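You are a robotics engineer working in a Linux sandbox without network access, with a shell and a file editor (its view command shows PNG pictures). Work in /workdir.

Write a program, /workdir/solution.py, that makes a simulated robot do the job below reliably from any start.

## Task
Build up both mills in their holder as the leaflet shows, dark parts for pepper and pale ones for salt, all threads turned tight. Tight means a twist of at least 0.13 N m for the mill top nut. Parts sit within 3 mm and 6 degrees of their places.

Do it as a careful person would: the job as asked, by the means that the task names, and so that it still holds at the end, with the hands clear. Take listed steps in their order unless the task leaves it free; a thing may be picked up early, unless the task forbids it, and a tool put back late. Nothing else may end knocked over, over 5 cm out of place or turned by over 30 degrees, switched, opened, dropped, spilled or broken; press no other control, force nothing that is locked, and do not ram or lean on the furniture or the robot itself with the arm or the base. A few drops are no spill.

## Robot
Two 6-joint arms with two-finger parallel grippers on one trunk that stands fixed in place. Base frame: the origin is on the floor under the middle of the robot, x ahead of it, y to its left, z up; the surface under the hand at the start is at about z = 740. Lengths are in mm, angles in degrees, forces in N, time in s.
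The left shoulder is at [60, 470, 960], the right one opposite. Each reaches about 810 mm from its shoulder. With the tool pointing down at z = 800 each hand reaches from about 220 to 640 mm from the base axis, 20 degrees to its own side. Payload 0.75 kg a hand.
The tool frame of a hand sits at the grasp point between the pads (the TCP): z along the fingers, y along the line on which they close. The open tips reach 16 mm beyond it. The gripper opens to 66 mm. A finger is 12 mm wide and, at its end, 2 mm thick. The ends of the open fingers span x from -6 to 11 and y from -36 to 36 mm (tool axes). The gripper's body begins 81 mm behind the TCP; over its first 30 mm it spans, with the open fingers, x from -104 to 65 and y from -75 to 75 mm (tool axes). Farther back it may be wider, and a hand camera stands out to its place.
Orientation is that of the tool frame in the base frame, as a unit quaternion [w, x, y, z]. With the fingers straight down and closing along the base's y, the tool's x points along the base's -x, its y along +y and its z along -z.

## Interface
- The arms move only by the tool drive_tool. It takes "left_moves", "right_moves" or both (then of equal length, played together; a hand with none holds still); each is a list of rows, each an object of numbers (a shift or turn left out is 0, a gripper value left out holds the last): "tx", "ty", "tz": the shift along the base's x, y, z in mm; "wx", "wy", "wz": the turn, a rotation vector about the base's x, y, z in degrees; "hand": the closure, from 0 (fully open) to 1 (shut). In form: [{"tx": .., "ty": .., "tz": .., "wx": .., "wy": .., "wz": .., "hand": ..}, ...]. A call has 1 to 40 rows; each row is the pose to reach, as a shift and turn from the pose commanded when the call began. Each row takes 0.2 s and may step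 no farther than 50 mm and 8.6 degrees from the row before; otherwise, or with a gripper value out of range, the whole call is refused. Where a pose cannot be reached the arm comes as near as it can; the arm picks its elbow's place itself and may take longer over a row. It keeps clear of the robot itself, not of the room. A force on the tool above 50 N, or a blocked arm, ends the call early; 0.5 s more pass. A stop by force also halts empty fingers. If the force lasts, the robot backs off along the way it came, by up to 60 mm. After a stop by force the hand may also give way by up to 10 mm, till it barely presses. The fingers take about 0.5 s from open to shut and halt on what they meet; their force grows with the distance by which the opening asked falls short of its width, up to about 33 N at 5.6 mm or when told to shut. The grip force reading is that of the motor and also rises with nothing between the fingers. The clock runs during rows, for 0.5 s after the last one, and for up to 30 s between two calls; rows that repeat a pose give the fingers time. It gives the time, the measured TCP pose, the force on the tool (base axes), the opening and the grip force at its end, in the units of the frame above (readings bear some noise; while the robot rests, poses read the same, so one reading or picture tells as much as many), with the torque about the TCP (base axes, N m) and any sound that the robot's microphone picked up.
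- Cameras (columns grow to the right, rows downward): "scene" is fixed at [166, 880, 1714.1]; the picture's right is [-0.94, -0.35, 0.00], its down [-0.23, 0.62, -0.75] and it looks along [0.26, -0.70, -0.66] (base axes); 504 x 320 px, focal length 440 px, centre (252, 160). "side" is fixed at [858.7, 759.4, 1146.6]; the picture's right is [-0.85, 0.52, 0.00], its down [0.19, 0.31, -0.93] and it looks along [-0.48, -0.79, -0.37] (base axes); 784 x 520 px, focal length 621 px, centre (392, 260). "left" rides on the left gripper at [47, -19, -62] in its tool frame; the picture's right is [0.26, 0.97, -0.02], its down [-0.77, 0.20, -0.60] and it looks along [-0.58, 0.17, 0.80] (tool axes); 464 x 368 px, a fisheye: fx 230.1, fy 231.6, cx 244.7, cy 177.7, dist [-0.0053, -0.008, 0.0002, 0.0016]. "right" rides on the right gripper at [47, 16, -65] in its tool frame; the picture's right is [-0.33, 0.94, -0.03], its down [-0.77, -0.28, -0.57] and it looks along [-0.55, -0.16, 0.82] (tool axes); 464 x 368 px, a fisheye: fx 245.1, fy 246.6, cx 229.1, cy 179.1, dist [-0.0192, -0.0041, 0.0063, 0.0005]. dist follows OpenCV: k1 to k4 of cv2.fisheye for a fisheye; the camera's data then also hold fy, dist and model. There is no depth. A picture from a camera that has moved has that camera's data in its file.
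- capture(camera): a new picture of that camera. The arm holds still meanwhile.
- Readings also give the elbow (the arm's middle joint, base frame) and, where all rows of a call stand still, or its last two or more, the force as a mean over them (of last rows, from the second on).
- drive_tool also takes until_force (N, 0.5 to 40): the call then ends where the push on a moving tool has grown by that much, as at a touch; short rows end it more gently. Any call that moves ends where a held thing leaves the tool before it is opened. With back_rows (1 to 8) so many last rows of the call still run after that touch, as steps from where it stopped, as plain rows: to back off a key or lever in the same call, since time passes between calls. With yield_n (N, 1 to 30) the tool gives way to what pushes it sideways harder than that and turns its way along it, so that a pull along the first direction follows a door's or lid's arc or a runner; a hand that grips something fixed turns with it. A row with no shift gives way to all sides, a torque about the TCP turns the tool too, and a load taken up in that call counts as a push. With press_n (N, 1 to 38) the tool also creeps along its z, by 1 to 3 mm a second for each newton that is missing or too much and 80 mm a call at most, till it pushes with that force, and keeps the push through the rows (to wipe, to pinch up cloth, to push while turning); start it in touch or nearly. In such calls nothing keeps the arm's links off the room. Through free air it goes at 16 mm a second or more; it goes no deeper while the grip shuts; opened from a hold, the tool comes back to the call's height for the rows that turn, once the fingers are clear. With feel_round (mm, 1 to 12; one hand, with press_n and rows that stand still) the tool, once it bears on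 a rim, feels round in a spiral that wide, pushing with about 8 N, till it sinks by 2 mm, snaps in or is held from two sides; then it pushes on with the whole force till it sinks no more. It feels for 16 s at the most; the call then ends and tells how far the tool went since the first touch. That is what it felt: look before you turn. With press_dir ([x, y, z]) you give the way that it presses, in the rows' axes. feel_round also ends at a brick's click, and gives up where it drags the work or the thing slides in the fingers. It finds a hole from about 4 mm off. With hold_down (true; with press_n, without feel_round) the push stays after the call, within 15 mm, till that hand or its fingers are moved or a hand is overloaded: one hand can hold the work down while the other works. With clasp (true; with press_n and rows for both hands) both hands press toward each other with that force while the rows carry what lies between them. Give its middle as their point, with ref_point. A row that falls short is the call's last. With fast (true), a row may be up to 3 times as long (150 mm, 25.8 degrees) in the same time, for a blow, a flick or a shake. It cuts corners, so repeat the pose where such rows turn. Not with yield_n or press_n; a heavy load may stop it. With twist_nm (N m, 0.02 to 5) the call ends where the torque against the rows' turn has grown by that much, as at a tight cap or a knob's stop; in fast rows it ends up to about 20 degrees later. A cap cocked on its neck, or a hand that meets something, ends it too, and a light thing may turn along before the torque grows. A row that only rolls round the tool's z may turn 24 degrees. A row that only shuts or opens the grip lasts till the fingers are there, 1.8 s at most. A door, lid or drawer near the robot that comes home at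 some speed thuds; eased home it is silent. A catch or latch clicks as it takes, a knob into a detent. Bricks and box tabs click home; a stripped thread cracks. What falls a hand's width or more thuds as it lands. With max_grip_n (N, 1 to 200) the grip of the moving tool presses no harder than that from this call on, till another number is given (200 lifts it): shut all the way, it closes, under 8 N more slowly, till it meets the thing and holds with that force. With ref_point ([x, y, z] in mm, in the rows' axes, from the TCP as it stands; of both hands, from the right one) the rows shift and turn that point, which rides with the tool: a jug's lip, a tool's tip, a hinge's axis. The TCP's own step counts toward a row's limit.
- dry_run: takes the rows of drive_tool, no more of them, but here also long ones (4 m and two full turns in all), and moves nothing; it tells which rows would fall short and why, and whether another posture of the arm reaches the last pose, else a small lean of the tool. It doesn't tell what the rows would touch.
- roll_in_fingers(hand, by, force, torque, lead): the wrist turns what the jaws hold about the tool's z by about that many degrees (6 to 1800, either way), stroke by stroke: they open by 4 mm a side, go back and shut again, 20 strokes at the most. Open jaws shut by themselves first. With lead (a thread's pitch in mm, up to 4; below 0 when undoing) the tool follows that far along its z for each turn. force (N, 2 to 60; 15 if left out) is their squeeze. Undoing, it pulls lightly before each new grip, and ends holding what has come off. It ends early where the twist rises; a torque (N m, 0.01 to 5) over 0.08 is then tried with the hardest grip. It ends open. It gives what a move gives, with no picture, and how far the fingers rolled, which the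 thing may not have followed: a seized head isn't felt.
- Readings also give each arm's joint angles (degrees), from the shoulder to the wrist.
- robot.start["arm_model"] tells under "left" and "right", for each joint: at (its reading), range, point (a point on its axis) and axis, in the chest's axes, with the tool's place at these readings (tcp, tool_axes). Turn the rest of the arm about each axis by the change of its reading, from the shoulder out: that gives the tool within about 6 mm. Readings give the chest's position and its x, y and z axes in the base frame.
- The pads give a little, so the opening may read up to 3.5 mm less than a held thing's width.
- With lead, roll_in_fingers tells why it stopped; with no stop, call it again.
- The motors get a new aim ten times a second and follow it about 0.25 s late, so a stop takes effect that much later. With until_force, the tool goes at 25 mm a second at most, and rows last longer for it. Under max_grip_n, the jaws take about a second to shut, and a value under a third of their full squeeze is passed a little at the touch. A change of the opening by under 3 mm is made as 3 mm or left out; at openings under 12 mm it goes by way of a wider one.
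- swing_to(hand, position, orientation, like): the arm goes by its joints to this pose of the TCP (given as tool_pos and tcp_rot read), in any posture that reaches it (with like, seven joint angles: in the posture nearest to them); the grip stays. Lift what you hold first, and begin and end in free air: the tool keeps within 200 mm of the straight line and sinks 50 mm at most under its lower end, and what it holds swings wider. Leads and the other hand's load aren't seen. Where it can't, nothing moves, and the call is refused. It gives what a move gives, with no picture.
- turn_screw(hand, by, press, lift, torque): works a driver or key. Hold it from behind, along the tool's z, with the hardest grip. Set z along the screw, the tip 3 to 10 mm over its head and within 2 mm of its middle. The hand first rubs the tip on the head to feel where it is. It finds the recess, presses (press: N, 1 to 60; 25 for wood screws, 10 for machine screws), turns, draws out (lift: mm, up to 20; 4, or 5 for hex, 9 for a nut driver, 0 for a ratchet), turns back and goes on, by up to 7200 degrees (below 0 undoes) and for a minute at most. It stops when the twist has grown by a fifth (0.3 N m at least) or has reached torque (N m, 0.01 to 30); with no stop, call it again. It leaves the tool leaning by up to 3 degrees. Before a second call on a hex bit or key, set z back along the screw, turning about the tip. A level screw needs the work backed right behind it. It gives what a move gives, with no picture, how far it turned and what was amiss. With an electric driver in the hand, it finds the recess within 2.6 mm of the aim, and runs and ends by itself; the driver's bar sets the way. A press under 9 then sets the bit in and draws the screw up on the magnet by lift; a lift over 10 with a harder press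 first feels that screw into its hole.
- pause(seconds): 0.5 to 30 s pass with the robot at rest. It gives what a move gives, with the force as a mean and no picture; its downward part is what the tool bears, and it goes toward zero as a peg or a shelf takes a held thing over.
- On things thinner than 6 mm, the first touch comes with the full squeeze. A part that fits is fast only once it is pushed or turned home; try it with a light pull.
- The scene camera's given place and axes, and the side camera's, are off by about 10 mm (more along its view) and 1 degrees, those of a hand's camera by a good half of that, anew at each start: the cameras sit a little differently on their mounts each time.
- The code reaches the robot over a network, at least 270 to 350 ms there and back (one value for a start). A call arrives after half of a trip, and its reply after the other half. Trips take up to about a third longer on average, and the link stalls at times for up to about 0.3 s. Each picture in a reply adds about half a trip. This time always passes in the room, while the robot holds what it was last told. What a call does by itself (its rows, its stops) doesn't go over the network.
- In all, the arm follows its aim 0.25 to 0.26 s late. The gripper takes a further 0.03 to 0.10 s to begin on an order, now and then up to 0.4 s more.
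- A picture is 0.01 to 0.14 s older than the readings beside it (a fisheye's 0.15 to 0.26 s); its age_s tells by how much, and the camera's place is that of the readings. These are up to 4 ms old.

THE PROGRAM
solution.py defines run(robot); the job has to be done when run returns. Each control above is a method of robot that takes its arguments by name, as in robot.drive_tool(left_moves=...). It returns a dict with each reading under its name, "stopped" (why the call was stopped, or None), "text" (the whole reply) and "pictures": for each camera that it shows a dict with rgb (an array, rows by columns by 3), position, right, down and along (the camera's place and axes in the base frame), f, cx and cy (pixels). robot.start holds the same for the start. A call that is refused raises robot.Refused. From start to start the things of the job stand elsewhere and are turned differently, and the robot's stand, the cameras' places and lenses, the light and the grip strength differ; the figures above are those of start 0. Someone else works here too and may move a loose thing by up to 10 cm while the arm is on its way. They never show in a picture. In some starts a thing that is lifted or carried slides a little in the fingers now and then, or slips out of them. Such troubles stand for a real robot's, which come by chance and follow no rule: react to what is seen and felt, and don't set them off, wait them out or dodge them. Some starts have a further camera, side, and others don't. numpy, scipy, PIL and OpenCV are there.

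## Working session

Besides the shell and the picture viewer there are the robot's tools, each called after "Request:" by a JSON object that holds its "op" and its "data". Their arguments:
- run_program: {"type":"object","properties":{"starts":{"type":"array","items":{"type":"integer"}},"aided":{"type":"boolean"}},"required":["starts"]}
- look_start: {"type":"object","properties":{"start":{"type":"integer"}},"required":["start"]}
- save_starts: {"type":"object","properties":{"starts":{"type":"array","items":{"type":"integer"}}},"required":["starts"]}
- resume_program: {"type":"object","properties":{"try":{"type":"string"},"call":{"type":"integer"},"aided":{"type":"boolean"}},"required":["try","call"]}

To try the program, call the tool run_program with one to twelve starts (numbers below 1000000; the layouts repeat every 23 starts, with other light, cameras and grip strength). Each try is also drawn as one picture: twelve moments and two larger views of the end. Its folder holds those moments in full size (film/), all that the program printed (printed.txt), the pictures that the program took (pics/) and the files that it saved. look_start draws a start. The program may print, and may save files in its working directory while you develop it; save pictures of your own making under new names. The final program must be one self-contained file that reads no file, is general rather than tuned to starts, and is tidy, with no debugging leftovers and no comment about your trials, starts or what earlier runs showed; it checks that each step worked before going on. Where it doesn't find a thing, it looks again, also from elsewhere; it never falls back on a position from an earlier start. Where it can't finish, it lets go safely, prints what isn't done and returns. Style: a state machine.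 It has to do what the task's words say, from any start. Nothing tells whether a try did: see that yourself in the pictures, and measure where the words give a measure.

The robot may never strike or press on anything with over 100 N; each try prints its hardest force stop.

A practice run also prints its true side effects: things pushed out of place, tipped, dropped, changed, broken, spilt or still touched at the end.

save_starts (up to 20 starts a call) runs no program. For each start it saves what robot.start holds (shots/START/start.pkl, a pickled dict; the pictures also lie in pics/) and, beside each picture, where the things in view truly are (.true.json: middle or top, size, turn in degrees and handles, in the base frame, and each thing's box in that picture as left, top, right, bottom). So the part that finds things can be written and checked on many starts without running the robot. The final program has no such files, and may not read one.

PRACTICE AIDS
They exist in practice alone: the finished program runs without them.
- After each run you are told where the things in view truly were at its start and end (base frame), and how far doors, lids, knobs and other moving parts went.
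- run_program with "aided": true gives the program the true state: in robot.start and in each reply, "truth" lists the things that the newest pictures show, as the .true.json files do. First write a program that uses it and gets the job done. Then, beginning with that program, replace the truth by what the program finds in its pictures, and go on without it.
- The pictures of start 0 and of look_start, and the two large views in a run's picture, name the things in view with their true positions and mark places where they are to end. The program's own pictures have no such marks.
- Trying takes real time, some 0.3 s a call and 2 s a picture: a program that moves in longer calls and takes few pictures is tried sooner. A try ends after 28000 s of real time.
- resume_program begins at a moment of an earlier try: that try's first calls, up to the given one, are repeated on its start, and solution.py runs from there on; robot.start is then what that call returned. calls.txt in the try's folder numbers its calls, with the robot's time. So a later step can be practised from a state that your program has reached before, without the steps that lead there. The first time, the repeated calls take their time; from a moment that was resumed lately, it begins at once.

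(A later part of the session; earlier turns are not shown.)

View /workdir/runs/040_start21/film.png

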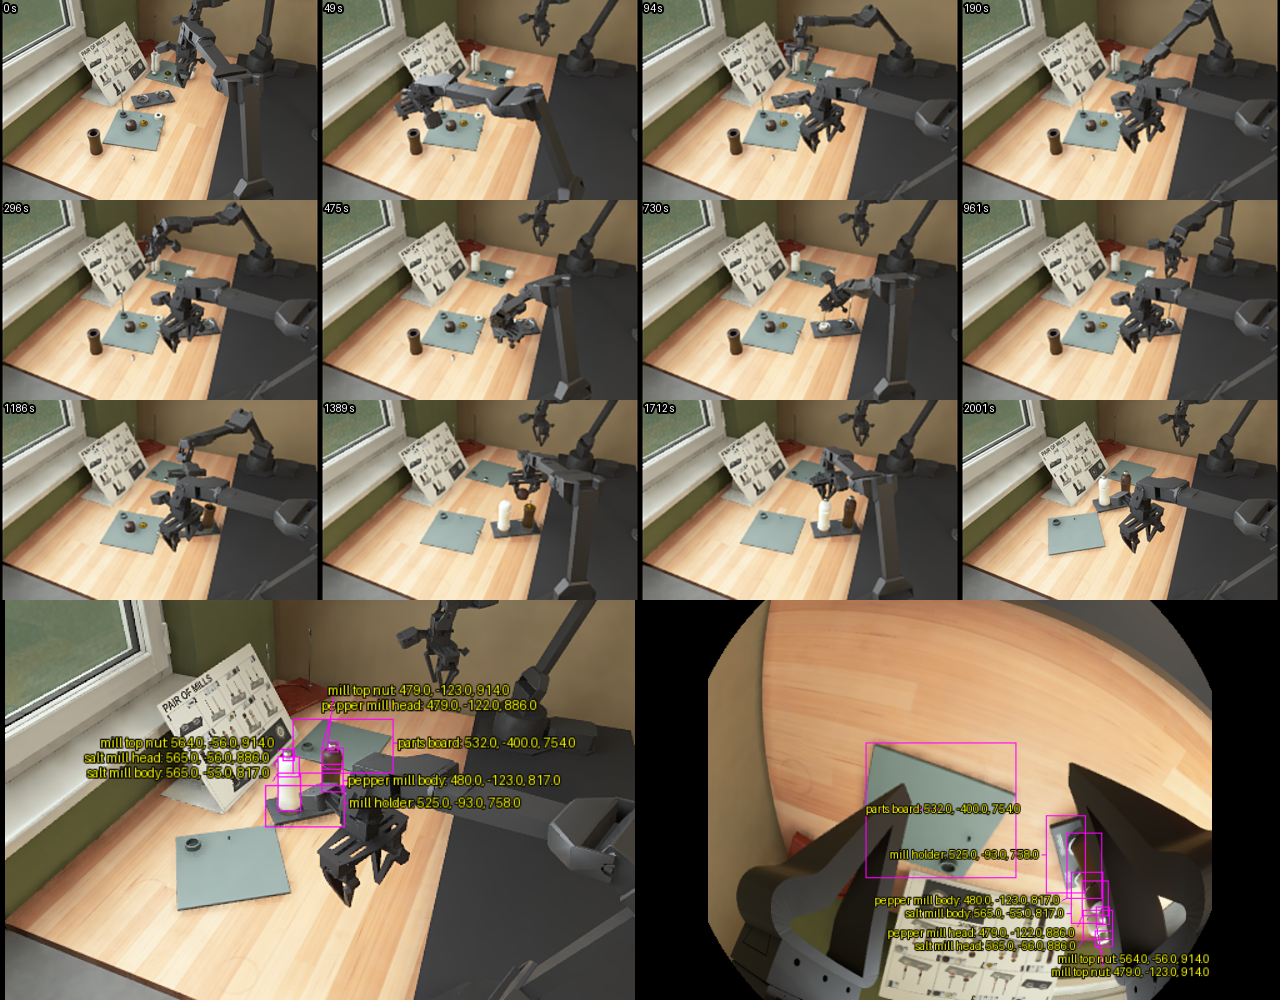

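```bash
cd /workdir; wc src/*.py; cat src/g_plan.py
```

```text
  136   720  5462 src/a_geometry.py
  106   612  5286 src/b_view.py
   75   527  4044 src/c_calibrate.py
  252  1663 13034 src/d_shapes.py
  268  2010 15258 src/e_find.py
  178  1126  9229 src/f_arm.py
  220  1761 12473 src/g_plan.py
  627  4116 34333 src/h_job.py
    7    13   110 src/i_run.py
 1869 12548 99229 total


# ---------------------------------------------------------------- planning

# Boxes round a finger (y from its pad) and round the gripper's body and cameras: x, y and z, from and to.
FINGER_BOXES = np.reshape([(-4, 10, 0, 6, 4, 15.5), (-10, 16, 1, 13, -15, 4),
                           (-17, 22, 3, 20, -35, -15), (-22, 32, 3, 27, -81, -35)], (-1, 3, 2))
BODY_BOXES = np.reshape([(-35, 40, -80, 80, -115, -78), (-45, 45, -45, 45, -240, -110),
                         (-108, -30, -30, 30, -145, -88), (32, 66, -42, 42, -115, -61)], (-1, 3, 2))
CORNERS = np.array(list(itertools.product((0, 1), repeat=3)))
TIPS, NUT_PINCH, CUP_PINCH = np.array([[3, 0, 15.5], [0.5, 0, 12.5], [2, 0, 8]])
TOWING_GAP = 32

# For each kind of part: the heights at which it may be pinched, with its width there, and the best pitch.
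PINCHES = {"shaft": ({42: 5, 58: 5}, 42), "ring": ({9: 33}, 25), "spring": ({17: 11}, 30),
           "body": ({86: 47, 52: 42, 14: 47.6}, 10), "guide": ({11: 16.4, 2.5: 35.6}, 10),
           "head": ({15: 46.8}, 10), "nut": ({10: 23.6}, 0)}
# How high each part's base sits over the floor of the cup's socket.
SEATS = {"shaft": 0, "ring": 7, "spring": 20.6, "body": 7, "guide": 101, "head": 107, "nut": 141.3}


class Grip:
    """A way to hold a part; `part` is that part in the tool frame."""

    def __init__(self, thing, height, pitch=0, spin=0, spare=20):
        self.height, self.pitch = height, pitch
        self.width = PINCHES[thing.kind][0][height] * thing.scale
        self.open = min(66, self.width + spare)
        self.part = Thing(thing.kind, [0, 0, 0], attitude(spin, pitch).T, thing.scale)
        self.part.middle = [3 if pitch else 0, 0, 12] - self.part.at(height)
        self.part.shade, self.part.buried = thing.shade, -np.inf

    def tool(self, middle, axes):
        """The tool's pose when the part has this one."""
        axes = axes @ self.part.axes.T
        return middle - axes @ self.part.middle, axes


class Room:
    """All that a hand must keep clear of: things, other points, the table, the robot, the leaflet and the wall."""

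    def __init__(self, table, things, points, farthest, trim):
        self.table, self.back = table, max(650, farthest + 30)
        self.trim = trim  # how much is taken off the boxes, which are drawn wide
        skins = [thing.world(thing.shape.skin[::1 + len(thing.shape.skin) // 150]) for thing in things]
        self.points = np.concatenate(skins + [points, np.zeros((1, 3))])

    def clearance(self, chain, point, axes, gap, held=None):
        boxes = np.r_[FINGER_BOXES + gap / 2 * Y[:, None], BODY_BOXES]
        corners = boxes[:, np.arange(3), CORNERS]
        x, y, z = np.moveaxis(point + np.stack([corners, corners * [1, -1, 1]], 1) @ axes.T - self.table * Z, -1, 0)
        free = [8 + z[0].min() * 2, z[1:4].min(), z[4:].min() - 6, (self.back + 0.6 * z - x).min(), 200 + y.min() / 3,
                np.maximum(x - 210, z - 90).min(), np.hypot(x - 40, y).min() - 80]
        wrist = point - chain.HAND * axes[:, 2]
        way = unit(chain.shoulder - wrist)
        free.append(norm(self.points - wrist - np.outer(np.maximum((self.points - wrist) @ way, 0), way)).min() - 45)
        local = (self.points - point) @ axes
        local = local[norm(local + 50 * Z) < 200]
        if held:
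            free += [held.distance(local).min(initial=99), held.moved(point, axes).floor - self.table - 20]
        local[:, 1] = abs(local[:, 1])
        free.append(self.trim + outside(abs(local[:, None] - boxes.mean(2)) - np.ptp(boxes, axis=2) / 2).min(initial=99))
        return min(free)

    def ease(self, chain, poses, gap):
        """How comfortable the worst of these tool poses is, up to 1; not above 0 where one can't be had."""
        slack = min(chain.slack(chain.solve(*pose)) for pose in poses) / 12
        if slack <= 0:
            return slack
        return min(1, slack, min(self.clearance(chain, *pose, gap) for pose in poses) / 10)

    def route(self, chain, start, end, gap, held, random):
        """A clear joint path. An empty hand goes high; a part that is held upright stays so."""
        ends = [chain.pose(start), chain.pose(end)]
        tight = [(pose[0], self.clearance(chain, *pose, gap, held) - 2) for pose in ends]
        level = held and all(angle(axes @ held.axis, Z) < 25 for _, axes in ends)
        high = 0 if held or abs(end - start).max() < 15 else self.table + 210
        for size in np.linspace(0, 1, 120):
            stops = [start]
            for point, axes in ends:
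                point = np.r_[point[:2], max(point[2], high)] + size * (random.normal(0, 50, 3) + random.uniform(0, 300) * Z)
                stops.append(chain.within_reach(point, axes))
            path = [q for a, b in zip(stops, stops[1:] + [end]) for q in chain.between(a, b, 20, 7)]
            poses = [chain.pose(q) for q in path]
            if level:
                poses[:-1] = [(point, turn_onto(axes @ held.axis, Z) @ axes) for point, axes in poses[:-1]]
                path = [chain.solve(*pose) for pose in poses]
            needs = [min([16] + [free + 0.15 * max(0, 1 - 2 * size) * norm(point - at) for at, free in tight]) for point, _ in poses]
            if (abs(np.diff([start] + path, axis=0)).max() < 40 and all(chain.passes(q, 6 if level else 0) for q in path)
                    and all(self.clearance(chain, *pose, gap, held) > need for pose, need in zip(poses, needs))):
                return path
        raise Trouble("no clear way for the hand")


def spins(thing):
    """The axes of a part, turned all the way round by steps that leave it the same."""
    return [thing.axes @ turn(a * Z) for a in range(0, 360, 60 if thing.kind == "shaft" else 15)]


def ways_to_pick(room, chain, grip, thing):
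    """(ease, tool pose) of the ways in which this arm gets this grip."""
    for axes in spins(thing):
        point, axes = grip.tool(thing.middle, axes)
        if abs(axes[2, 1]) < 0.3 and axes[2, 2] < -0.4:
            ease = room.ease(chain, [(point, axes), (point - 40 * axes[:, 2], axes), (point + 20 * Z, axes)], grip.open)
            if ease > 0 and room.clearance(chain, point, axes, grip.width) > 0:
                yield ease, (point, axes)


def ways_to_put(room, chain, grip, seat, entry):
    """(ease, part's axes, drop) of the ways to bring the part down to its seat from `entry` above it."""
    drops = range(6, 70, 12) if entry > 100 and seat.kind in ("ring", "spring") else [0]
    for axes in spins(seat):
        point, tool = grip.tool(seat.middle, axes)
        above = room.ease(chain, [(point + (entry + 12) * Z, tool)], grip.width)
        for drop in drops if above > 0 else []:
            ease = 2 * room.ease(chain, [(point + drop * Z, tool)], grip.width + 8)
            if ease > 0:
                yield min(above, ease) - drop / 150, axes, drop
                break


def grips(thing, spare=20):
    """The grips to be tried; fingers that come from one end of a part don't pinch it at the other."""
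    pitches, turns = [-30, -15, 0, 10, 20, 30, 36, 42] + [48] * (spare < 20), [0]
    if thing.kind == "shaft":
        pitches, turns = range(30, 61, 6), [0, 15, 30, 45]
    if thing.tilt > 40:
        pitches = range(-174, 181, 6)
    return [Grip(thing, height, pitch, spin, spare)
            for height, pitch, spin in itertools.product(PINCHES[thing.kind][0], pitches, turns)
            if (height < 0.65 * thing.shape.height if abs(pitch) > 90 else height > 0.2 * thing.shape.height)]


def best_transfer(room, arms, thing, seat, entry, choices, random):
    """The best (score, arm, grip, tool pose) to take a part so that it can be put on this seat."""
    heights, pitch = PINCHES[thing.kind]
    best, seats = (-np.inf,), [seat]
    if seat.kind == "shaft":  # how its six-sided foot is turned shows only once it is held
        seats += [Thing("shaft", seat.middle, seat.axes @ turn(a * Z), seat.scale) for a in (-20, -8, 8, 20, 30)]
    liked = [(random.normal(0, 0.03) - abs(grip.pitch - pitch) / 100 - 0.2 * list(heights).index(grip.height), arm, grip)
             for arm in arms for grip in choices]
    for liking, arm, grip in sorted(liked, key=lambda entry: -entry[0]):
        picks = list(ways_to_pick(room, arm.chain, grip, thing)) if liking + 2 > best[0] else []
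        if picks and any(ways_to_put(room, arm.chain, grip, seat, entry)):
            ease, pose = max(picks, key=lambda pick: pick[0] + random.normal(0, 0.03))
            ease += np.mean([max((way[0] for way in ways_to_put(room, arm.chain, grip, seat, entry)), default=0) for seat in seats])
            best = max(best, (liking + ease, arm, grip, pose), key=lambda entry: entry[0])
    return best


def reach_needed(holder, chains, nuts):
    """How far the arms must reach, fingers down, to put each nut on a mill; both also serve both mills, pitched."""
    cups = [holder.world(cup) for cup in CUPS.values()]
    shoulders = [min((chain.shoulder for chain in chains), key=lambda at: norm(at - nut.middle)) for nut in nuts]
    for_nuts = min(max([0] + [norm((a - b)[:2]) for a, b in zip(shoulders, order)]) for order in (cups, cups[::-1]))
    return max([for_nuts] + [norm((chain.shoulder - cup)[:2]) - 60 for chain in chains for cup in cups])


def tow_tracks(room, arms, holder, boards, nuts, random):
    """Series of poses that take the holder clear of all else to where both arms work with ease, the best first."""
    obstacles = np.r_[boards, room.points]
    obstacles = obstacles[(holder.distance(obstacles) > 6) & (abs(obstacles[:, 1] - holder.middle[1]) < 330)]
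    tracks = []
    for _ in range(300):
        shift = np.r_[[random.uniform(250, 330), random.normal(0, 30)] - holder.middle[:2], 0]
        bend, spin = random.normal(0, [50, 70, 0]), random.uniform(-15, 15)
        track = slide(holder, shift, spin, bend)
        cost = (max(535, reach_needed(track[-1], [arm.chain for arm in arms], nuts)) + 0.2 * abs(spin)
                + 2 * max(0, 205 - track[-1].world(holder.shape.corners)[:, 0].min()) + 0.02 * norm(bend)
                + sum(max(0, 14 - pose.distance(obstacles).min(initial=99)) for pose in track))
        tracks.append((cost, track))
    return [track for _, track in sorted(tracks, key=lambda entry: entry[0])[:5]]


def slide(holder, shift, spin, bend=0):
    return [Thing("holder", holder.middle + t * shift + t * (1 - t) * bend, turn(t * spin * Z) @ holder.axes, holder.scale)
            for t in np.linspace(0, 1, 11)]


def riding(room, arm, track, point, axes, gap):
    """(merit, arm, poses) of a tool that starts with this pose and goes along with the holder as far as it can."""
    merit, poses = 0, []
    for holder in track:
        pose = holder.world(track[0].local(point)), holder.axes @ track[0].axes.T @ axes
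        ease = room.ease(arm.chain, [pose], gap)
        if ease < 0.3:
            break
        merit, poses = merit + ease, poses + [pose]
    return merit, arm, poses


def best_ride(rides):
    merit, *ride = max((ride for ride in rides if len(ride[2]) > 1), key=lambda ride: ride[0], default=[0])
    if not merit:
        raise Trouble("no way to slide the holder")
    return ride


def hold_in_cup(room, arms, tracks):
    """An arm and its tool poses for one of the tracks, with the fingertips in an empty cup."""
    rides = []
    for number, track in enumerate(tracks):
        for pitch, askance, arm, cup in itertools.product(range(0, 37, 6), (0, -30, 30), arms, CUPS.values()):
            axes = attitude(bearing(track[0].world(cup) - arm.chain.shoulder) + askance, pitch)
            merit, *ride = riding(room, arm, track, track[0].world(cup) - axes @ TIPS, axes, TOWING_GAP)
            rides.append((merit * (1 - pitch / 300 - abs(askance) / 1000 - number / 50), *ride))
    return best_ride(rides)


def hold_round_cup(room, mills, arms, track):
    """An arm and its tool poses for the track, with the fingers round a cup, and that place on the holder."""
    rides = []
    for arm, azimuth, pitch, cup in itertools.product(arms, range(-150, 151, 10), (54, 57), CUPS.values()):
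        axes = attitude(azimuth, pitch)
        point = track[0].world(cup + 3 * Z) - axes @ CUP_PINCH
        if mills.ease(arm.chain, [(point - back * axes[:, 2], axes) for back in (12, 50)], 76) > 0.3:
            merit, *ride = riding(room, arm, track, point, axes, 66)
            rides.append((merit * norm(track[-1].world(cup) - track[0].world(cup)), *ride, cup + 3 * Z))
    return best_ride(rides)
```

```bash
cd /workdir; sed -n 1,420p src/h_job.py
```

```text
# ----------------------------------------------------------- state machine

# Where the right hand looks at the table from (the left one mirrors it): x, -y, azimuth, pitch, roll.
LOOKOUTS = [(320, 340, -60, 30, -150), (530, 460, 60, 15, -30), (550, 470, 20, 0, -90), (600, 180, -30, 30, 150),
            (600, 120, -10, 30, 150), (410, 310, 60, 15, 30), (300, 380, 20, 15, 0), (450, 80, -30, 15, 0),
            (540, 50, 40, 30, 120), (500, 80, 90, 15, 180), (300, 20, 40, 30, 120), (620, 300, 30, 30, 180),
            (620, 455, 20, 30, 180), (600, 400, 60, 30, -150)]
COARSE = (10, 6, 3, 1.5, 0.8)
EASE, PRESS = -0.8, 0.2  # how the hand bears on a nut, in degrees of the shoulder; PRESS is about 3 N
TIGHT, ENOUGH = 0.25, 0.18  # twists to read: what the task asks for, with room for the wrist's friction and noise
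SQUARE = np.array([-0.04, 0, -1])  # the axis that a nut's outline shows when it sits square in the fingers
NARROWS = [(20, 0), (8, 0), (2, 4), (8, 7)]  # for a part that is hemmed in: the fingers' spare gap, the boxes' trim
BRISK = 5  # strokes that a nut surely runs free for
PATIENCE = 8  # recoveries for one part


class Job:
    """The job as a state machine: each state is a method that returns the next one."""

    def __init__(self, robot):
        self.robot, self.random = robot, np.random.default_rng(0)
        self.arms = [Arm(robot, side) for side in ("left", "right")]
        self.visits = collections.Counter()  # of each state, since the last part went on
        self.table = self.holder = self.boards = self.fixtures = None
        self.origin = self.workplace = None  # the holder as it stood at first, and as the building began
        self.stacks = {mill: [] for mill in MILLS}  # each mill's cup and the parts in it
        self.loose, self.decoys = [], []  # parts on the table; (kind, place) of what may be mistaken for one
        self.arm = self.mill = self.part = self.grip = self.pose = self.spot = None  # the plan for one part
        self.axes = self.drop = self.tip = None  # how it is to go on, and the tip of its shaft
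        self.gripped = None  # the part in the tool frame, while it is carried
        self.release = None  # the gap that frees the fingers, while they are round something
        self.checks = 0  # looks that are left for a part that may have got onto its mill
        self.strokes, self.tight = 0, False  # of a nut

    def step(self, state):
        """Run one state and return the next."""
        self.visits[state.__name__] += 1
        try:
            return state()
        except (Trouble, self.robot.Refused, ValueError) as trouble:
            print(f"{state.__name__}: {trouble}")
            return self.recover if state != self.finish else None

    # ---- what is known

    def built(self):
        return [self.holder] + sum(self.stacks.values(), [])

    def fitted(self):
        return [part for stack in self.stacks.values() for part in stack[1:]]

    def room(self, without=(), farthest=0, trim=0):
        things = [thing for thing in self.built() + self.loose if thing not in without]
        return Room(self.table, things, self.fixtures, farthest, trim)

    def wanted(self):
        return [(kind, mill if kind in SHADED else None)
                for mill, stack in self.stacks.items() for kind in STEPS[len(stack[1:]):]]

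    def anchor(self, mill):
        """What the mill's next part is centred on: the topmost of its cup, body and head."""
        return [thing for thing in self.stacks[mill] if thing.kind in ("cup", "body", "head")][-1]

    def seat(self, mill):
        """The mill's next part as it is to sit, and how far it has to come down to get there."""
        anchor, kind = self.anchor(mill), STEPS[len(self.stacks[mill]) - 1]
        height = SEATS[kind] + SHAPES[kind].height / 2 - SEATS.get(anchor.kind, 0)
        entry = SHAPES["cup" if kind == "shaft" else "shaft"].height - SEATS[kind]
        return Thing(kind, anchor.at(height), anchor.axes, anchor.scale), anchor.scale * entry

    def take_holder(self, holder):
        """Note where the holder is; what is built in it goes along."""
        self.holder = holder
        for mill, stack in self.stacks.items():
            cup = Thing("cup", holder.world(CUPS[mill]), holder.axes, holder.scale)
            stack[:] = [cup] + [part.moved(cup.middle - stack[0].middle, np.eye(3)) for part in stack[1:]]

    # ---- moves that the states share

    def go(self, arm, q, gap=None, held=None):
        if arm.astray:
            arm.rise(arm.pose[0][2] + 10)
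        farthest = max(arm.pose[0][0], arm.chain.pose(q)[0][0])
        arm.follow(self.room(farthest=farthest).route(arm.chain, arm.q, q, gap or arm.gap, held, self.random), gap)

    def use(self, arm):
        """Work with this arm; any other gets out of the way."""
        self.arm = arm
        for other in self.arms:
            if other is not arm and abs(other.q - other.home).max() > 5:
                self.go(other, other.home)

    def look_from(self, point, axes, gap=None, held=None):
        """A view from this tool pose, or from as much higher as the hand needs to be clear."""
        arm, room = self.arm, self.room(farthest=point[0])
        postures = [arm.chain.within_reach(point + rise * Z, axes) for rise in range(0, 100, 10)]
        clear = max(postures, key=lambda q: min(5, room.clearance(arm.chain, *arm.chain.pose(q), gap or arm.gap, held)))
        self.go(arm, clear, gap, held)
        return arm.look()

    def holds(self):
        return abs(self.arm.gap - self.grip.width + 0.7) < 2.5

    def check_grip(self):
        if not self.holds():
            raise Trouble(f"the {self.part.kind} isn't in the fingers")

    def measure_held(self, views):
        """See how the part sits in the fingers: about as it was gripped, unless it has plainly slid."""
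        self.check_grip()
        held, views = self.gripped, [view.from_tool() for view in views]
        pivot, shaft = held.local(12 * Z)[2] + held.shape.height / 2, held.kind == "shaft"
        guesses = [copy.copy(held) for _ in range(6 if shaft else 1)]
        for number, guess in enumerate(guesses):
            guess.axes = held.axes @ turn(wrap(10 * number, 60) * Z)
        held = best_fit(guesses, views, (0.6, 0.6, 1), 1, spin=4, blurs=(5, 3, 2, 1.4, 1), pivot=pivot)
        self.grip.part = held
        if held.kind == "spring":  # its coils fit almost any pose
            return
        guesses = [held] + [guess.moved(-down * held.axis, np.eye(3)) for guess in guesses[::2]
                            for down in range(8, 60 if shaft else 9, 10) if held.margin < 0.25]
        slid = best_fit(guesses, views, 4, 8, spin=8, blurs=(14, 9, 5, 3, 2, 1.4, 1), pivot=pivot)
        if slid.margin > max(0.22, held.margin + 0.1, 1.35 * held.margin):
            self.grip.part = self.gripped = slid

    # ---- states

    def start(self):
        self.park()
        return self.survey

    def park(self):
        """Take the hands home: by a planned way or straight up first, in turns as long as there is trouble."""
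        for arm in self.arms:
            if self.boards is not None and self.visits["recover"] % 2 == 0 and arm.pose[0][2] < 950:
                self.go(arm, arm.home)
            arm.rise(990)
            arm.follow([arm.home], 66)

    def survey(self):
        """Look over the whole table with both hands; the first time, this also calibrates them."""
        views, again = [], self.holder is not None or self.visits["survey"] > 1
        for arm in self.arms:
            sign = arm.chain.sign
            for x, y, azimuth, pitch, roll in LOOKOUTS:
                point = np.array([x, -sign * y, 965])
                point = point + again * self.random.uniform(0, 0.2, 3) * ([450, -sign * 300, 1040] - point)
                arm.follow([arm.chain.within_reach(point, attitude(sign * azimuth, pitch, sign * roll), 604)], 66, 40)
                views.append(arm.look())
            arm.follow([arm.home])
        for _ in range(0 if self.holder else 2):
            self.table, agreeing = calibrate([arm.chain for arm in self.arms], views, self.table or TABLE)
            if agreeing < 100:
                raise Trouble("the hand cameras can't be calibrated")
        self.take_stock(views)
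        return self.check if self.checks else self.choose

    def take_stock(self, views):
        """Find the holder, the mills, what stands round them and the parts that are still to be fitted."""
        volume = EdgeVolume(views, self.table)
        holder = find_holder(volume, views, self.holder, self.fitted())
        if holder is None:
            raise Trouble("the holder isn't to be seen")
        self.take_holder(holder)
        for mill, stack in self.stacks.items():
            near = nearest_views(views, stack[0].middle + 70 * Z)
            tall = [fit(copy.copy(part), near, 2, 2) for part in stack if near and part.kind in ("shaft", "body", "head")]
            if tall and max(part.margin for part in tall) < 0.07:
                print(f"the {mill} mill has come apart")
                del stack[1:]
        self.boards, sockets = find_boards(volume, views, holder.scale)
        leaflet, stand = find_surroundings(views, self.table)
        discs = [socket + radius * heading(np.arange(0, 360, 15)) for socket in sockets for radius in (6, 16.5)]
        self.fixtures = np.concatenate([stand] + discs)
        barred = np.r_[leaflet, stand, sockets]
        self.loose = find_parts(volume, views, self.wanted(), self.built(), barred, self.loose, self.decoys)

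    def choose(self):
        """Decide what comes next: the holder's place, then the parts in the leaflet's order."""
        nuts = [part for part in self.loose if part.kind == "nut"]
        fitted = [len(stack) - 1 for stack in self.stacks.values()]
        if min(fitted) == len(STEPS) or self.visits["pick"] > 2 * PATIENCE:
            return self.put_back if self.origin else self.finish
        if not max(fitted):
            self.workplace = self.holder
            if reach_needed(self.holder, [arm.chain for arm in self.arms], nuts) > 565 + 5 * self.visits["tow"]:
                return self.tow
        kind = STEPS[min(fitted)]
        pairs = [(mill, part) for mill, count in zip(MILLS, fitted) for part in self.loose
                 if count == min(fitted) and part.kind == kind and part.shade in (mill, None)]
        if not pairs:
            raise Trouble(f"a {kind} isn't to be seen")
        plans = []
        for mill, part in pairs:
            room = self.room([part], part.middle[0])
            choices = [grip for grip in grips(part) if abs(grip.pitch) <= {"nut": 0, "shaft": 66}.get(kind, 48)]
            plans.append(best_transfer(room, self.arms, part, *self.seat(mill), choices, self.random) + (mill, part))
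        # Each plan is weighed together with the one that it leaves for the other mill.
        score, *plan = max(zip(plans, plans[::-1]), key=lambda both: both[0][0] + max(0, both[1][0]) / 2)[0]
        self.mill, self.part = plan[-2:]
        if score < 0.3 - 0.3 * self.visits["rearrange"]:
            strayed = norm(self.workplace.world(CUPS[self.mill]) - self.stacks[self.mill][0].middle) > 12
            if kind == "nut" and strayed and self.visits["fetch"] < 2 + self.visits["rearrange"] // 2:
                return self.fetch
            return self.rearrange
        self.arm, self.grip, self.pose, self.spot = plan[:3] + [None]
        return self.pick

    def rearrange(self):
        """Plan to put a part that can't go straight to its mill on a free spot, or else the part that is in its way."""
        part = self.part
        near = sorted(self.loose, key=lambda other: norm(other.middle - part.middle))
        for (spare, trim), count in itertools.product(NARROWS, range(len(near) if self.visits["rearrange"] < 15 else 0)):
            room = self.room(near[:count + 1], part.middle[0], trim)
            choices = [grip for grip in grips(part, spare)
                       if any(way for arm in self.arms for way in ways_to_pick(room, arm.chain, grip, part))]
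            for self.spot in self.free_spots(part):
                _, *plan = best_transfer(room, self.arms, part, self.spot, 20, choices, self.random)
                if plan:
                    self.arm, self.grip, self.pose, self.part = plan + [near[count]]
                    return self.rearrange if count else self.pick
        self.decoys.append((part.kind, part.middle))
        raise Trouble(f"the {part.kind} can't be gripped")

    def free_spots(self, part):
        """The part on a free piece of the table in easy reach: upright, or else lying. A nut may change sides."""
        taken = np.r_[self.boards, self.room([part]).points]
        lean = 30 if part.kind in SQUAT else 9
        swings = sorted(self.random.uniform(-110, 110, 4), key=abs)
        crossing = part.kind == "nut" and part.tilt < 40 and self.visits["put_aside"]
        for near in [self.anchor(self.mill), part] if crossing else [part]:
            shoulder = min((arm.chain.shoulder for arm in self.arms), key=lambda at: norm(at - near.middle))
            spots = self.random.uniform([270, 130, self.table], [480, 480, self.table], (200, 3)) * np.sign(shoulder)
            free = np.minimum([norm(taken - spot).min() for spot in spots], 60)
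            spot = spots[np.argmax(free - abs(norm(spots - shoulder) - 480) / 5 - abs(spots - part.middle)[:, 1] / 6)]
            for tilt, swing in [(0, 0), (lean, 180), (lean, 0), *((90, swing) for swing in swings), (part.tilt, 0)]:
                axes = turn(tilt * heading(bearing(spot - shoulder) - 90 + swing))
                for spare in (0, 10) if tilt else (0,):
                    yield Thing(part.kind, spot + (part.scale * part.shape.depth(axes[:, 2]) + spare) * Z, axes, part.scale)

    def tow(self):
        """Spread the fingertips in one cup and slide the empty holder to where both hands reach it from above."""
        nuts = [part for part in self.loose if part.kind == "nut"]
        room = self.room(self.built())
        arm, poses = hold_in_cup(room, self.arms, tow_tracks(room, self.arms, self.holder, self.boards, nuts, self.random))
        self.use(arm)
        point, axes = poses[0]
        point = point + self.measure_holder([self.look_from(point - 45 * axes[:, 2], axes, TOWING_GAP)])
        self.origin = self.origin or self.holder
        arm.straight(point + 18 * Z, axes)
        self.release = TOWING_GAP - 8
        arm.advance(TIPS, point + axes @ TIPS, -Z, (12, 7, 3, 0))
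        arm.fingers(60, 8)
        if not TOWING_GAP < arm.gap < 55:
            raise Trouble("the fingers aren't in the cup")
        self.drag(poses)
        return self.choose

    def fetch(self):
        """Slide a holder that has strayed back to where the building began."""
        self.origin = self.origin or self.workplace
        self.slide_to(self.workplace)
        return self.choose

    def put_back(self):
        """Slide the holder back to its old place."""
        if norm(self.origin.middle - self.holder.middle) < 35 and angle(self.origin.axes[:, 0], self.holder.axes[:, 0]) < 22:
            self.origin = None
        if not self.origin or self.visits["put_back"] > 7:
            return self.finish
        self.slide_to(self.origin)
        return self.put_back

    def slide_to(self, goal):
        """Slide the holder toward the goal by one of its cups, if may be by the one that has the farther to go."""
        holder, farthest = self.holder, max(goal.middle[0], self.holder.middle[0]) + 50
        track = slide(holder, (goal.middle - holder.middle) * [1, 1, 0], turn_vector(goal.axes @ holder.axes.T)[2])
        arm, poses, pinch = hold_round_cup(self.room(self.built(), farthest), self.room((), farthest), self.arms, track)
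        self.use(arm)
        point, axes = poses[0]
        self.measure_holder([self.look_from(point - 50 * axes[:, 2], axes, 66)])
        self.release = 66
        if not arm.advance(CUP_PINCH, self.holder.world(pinch), axes[:, 2], (38, 28, 20, 13, 8, 4, 1.5, 0), 5):
            raise Trouble("the fingers don't get round the cup")
        arm.fingers(0)
        if arm.gap < 55:
            raise Trouble("the cup isn't in the fingers")
        self.drag(poses)

    def drag(self, poses):
        """Take the gripped holder through these tool poses, let go of it and see from above where it has got to."""
        arm = self.arm
        point, axes = arm.pose
        holder = self.holder.moved(-point @ axes, axes.T)
        try:
            arm.haul(poses)
        except Trouble as trouble:
            print(f"the holder slides hard: {trouble}")
        arm.follow([arm.q], step=15)
        holder, pivot = holder.moved(*arm.pose), arm.where(12 * Z)
        holder.middle[2], holder.axes = self.holder.middle[2], turn(bearing(holder.axes[:, 0]) * Z)
        self.take_holder(holder)
        self.let_go()
        axes = attitude(bearing(holder.middle - arm.chain.shoulder), 0)
        self.measure_holder([self.look_from(holder.middle + axes @ [50, side, -210], axes, 66) for side in (-50, 50)], pivot)

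    def measure_holder(self, views, pivot=None):
        """See where the holder is, which may have swung about a pivot; returns how far off it was."""
        old = self.holder
        guesses = [old] if pivot is None else [old.moved(pivot - turn(a * Z) @ pivot, turn(a * Z)) for a in range(-60, 61, 10)]
        holder = best_fit(guesses, views, (6, 6, 1), 0, spin=4, blurs=COARSE, others=self.fitted())
        if holder.margin < 0.15:
            raise Trouble("the holder isn't where it should be")
        self.take_holder(holder)
        return holder.middle - old.middle

    def pick(self):
        """Look at the part from close by and grip it; if it turns out to lie another way, plan anew."""
        arm, grip, (point, axes) = self.arm, self.grip, self.pose
        self.use(arm)
        room = self.room(farthest=self.part.middle[0])
        aside = max((point - 70 * axes[:, 2] + side * axes[:, 1] for side in (35, -35, 0)),
                    key=lambda place: min(0.6, room.ease(arm.chain, [(place, axes)], grip.open)))
        views = [self.look_from(place, axes, grip.open) for place in (aside, point - 35 * axes[:, 2])]
        shifts = range(-8, 9, 4) if self.part.kind == "spring" else [0]  # one coil passes for the next
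        part = best_fit([self.part.moved(up * self.part.axis, np.eye(3)) for up in shifts], views, (3, 3, 2), 4, blurs=COARSE)
        like = likeness(part, views, self.table)
        ways = [part.axes @ turn(180 * X)] + ([np.eye(3)] + ways_to_lie(part.kind) if like < 0.7 else [])
        other = max((fit(Thing(part.kind, part.middle, way, part.scale), views, 3, 8, blurs=COARSE) for way in ways),
                    key=lambda thing: likeness(thing, views, self.table))
        turned = 10 < angle(other.axis, part.axis) < (150 if part.kind == "spring" else 181)
        if turned and likeness(other, views, self.table) > max(like + 0.2, 0.55) and self.visits["pick"] < 8:
            self.part.middle, self.part.axes = other.middle, other.axes
            return self.choose
        self.decoys.append((part.kind, self.part.middle))
        if like < 0.35:
            raise Trouble(f"the {part.kind} isn't where it was")
        pinch, self.release = grip.part.at(grip.height), grip.open
        arm.advance(pinch, part.at(grip.height), axes[:, 2], (24, 14, 7, 3, 0), 5)
        arm.fingers(0)
        self.release = max(grip.width, arm.gap) + 9
        self.check_grip()
        self.decoys.pop()
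        self.loose.remove(self.part)
        lean = arm.pose[1].T @ axes @ grip.part.axis * [1, 0, 1]
        point, axes = arm.pose
        swing = turn_onto(grip.part.axis, lean)
        self.gripped = grip.part.moved((part.at(grip.height) - point) @ axes * [1, 0, 1] - swing @ pinch, swing)
        self.visits["aim"] = 0
        return self.lift

    def lift(self):
        """Lift the part off the table, or off a shaft that it won't go down, and see how it sits."""
        seat, entry = self.seat(self.mill)
        point, axes = self.arm.pose
        below = seat.middle + (entry + 12) * Z - self.arm.where(self.gripped.middle)
        rise = below[2] if norm(below[:2]) < 25 else min(35, self.table + 160 - point[2])
        self.arm.straight(point + max(rise, 0) * Z, axes, 12)
        self.measure_held([self.arm.look()])
        if rise > 20 and self.grip.part.moved(*self.arm.pose).floor < self.table + 20:
            return self.lift
        return self.put_aside if self.spot or self.visits["aim"] > 2 else self.aim

    def way_to_put(self, seat, entry):
        """The part's axes and its drop in the best way to put it down, from where the arm now is."""
        arm, grip = self.arm, self.grip

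        def merit(way):
            q = arm.chain.solve(*grip.tool(seat.middle, way[1]))
            travel = 3 * arm.chain.sign * q[5] if seat.kind == "nut" and not self.spot else abs(q - arm.q).max()
            return way[0] + min(q[2], 75) / 150 - travel / 600

        way = max(ways_to_put(self.room(), arm.chain, grip, seat, entry), key=merit, default=None)
        if way is None:
            raise Trouble(f"the {seat.kind} can't be put down as it is held")
        return way[1:]

    def let_go(self):
        """Free the fingers and draw them back."""
        gap, self.release, self.gripped = self.release, None, None
        self.arm.fingers(gap)
        point, axes = self.arm.pose
        self.arm.straight(point + 45 * unit(Z - 2 * axes[:, 2]), axes, 12)

    def put_aside(self):
        """Set the part down on a free spot: out of the way, or to be gripped anew."""
        arm, grip, room, self.checks = self.arm, self.grip, self.room(), 0
        for spot in filter(None, [self.spot, *self.free_spots(grip.part.moved(*arm.pose))]):
            if any(ways_to_put(room, arm.chain, grip, spot, 20)):
                break
        axes, _ = self.way_to_put(spot, 20)
        self.go(arm, arm.chain.solve(*grip.tool(spot.middle + 25 * Z, axes)), held=grip.part)
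        self.measure_held([arm.look()])
        arm.straight(*grip.tool(spot.middle + 12 * Z, axes))
        arm.advance(grip.part.middle, spot.middle, -Z, (6, 2, -1, -3))
        part = grip.part.moved(*arm.pose)
        self.loose.append(part)
        self.let_go()
        if spot.tilt > 10:
            return self.start
        part.middle[2], part.axes = self.table + part.scale * part.shape.height / 2, turn_onto(part.axis, Z) @ part.axes
        return self.choose

    def aim(self):
        """Bring the part over its mill, and measure both from two sides."""
        arm, grip = self.arm, self.grip
        seat, entry = self.seat(self.mill)
        if norm(grip.part.at(grip.height) - 12 * Z) > 15 or not any(ways_to_put(self.room(), arm.chain, grip, seat, entry)):
            return self.put_aside
        self.axes, self.drop = self.way_to_put(seat, entry)
        point, axes = grip.tool(seat.middle + (entry + 12) * Z, self.axes)
        sight, target = arm.view.past(grip.part).from_tool(), seat.at(0) + np.outer(entry - np.arange(0, 30, 3), Z)
        views = []
        for side in (-1, 1):
            places = [point + ahead * np.cross(axes[:, 1], Z) + side * (seat.shape.radius + aside) * axes[:, 1]
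                      for aside in (16, 30, 45) for ahead in (np.clip(20 - grip.pitch, 0, 35), 0, -25)]
            place = max(places, key=lambda place: min(0.6, sight.sees((target - place) @ axes).mean()))
            views.append(self.look_from(place, axes, held=grip.part))
```

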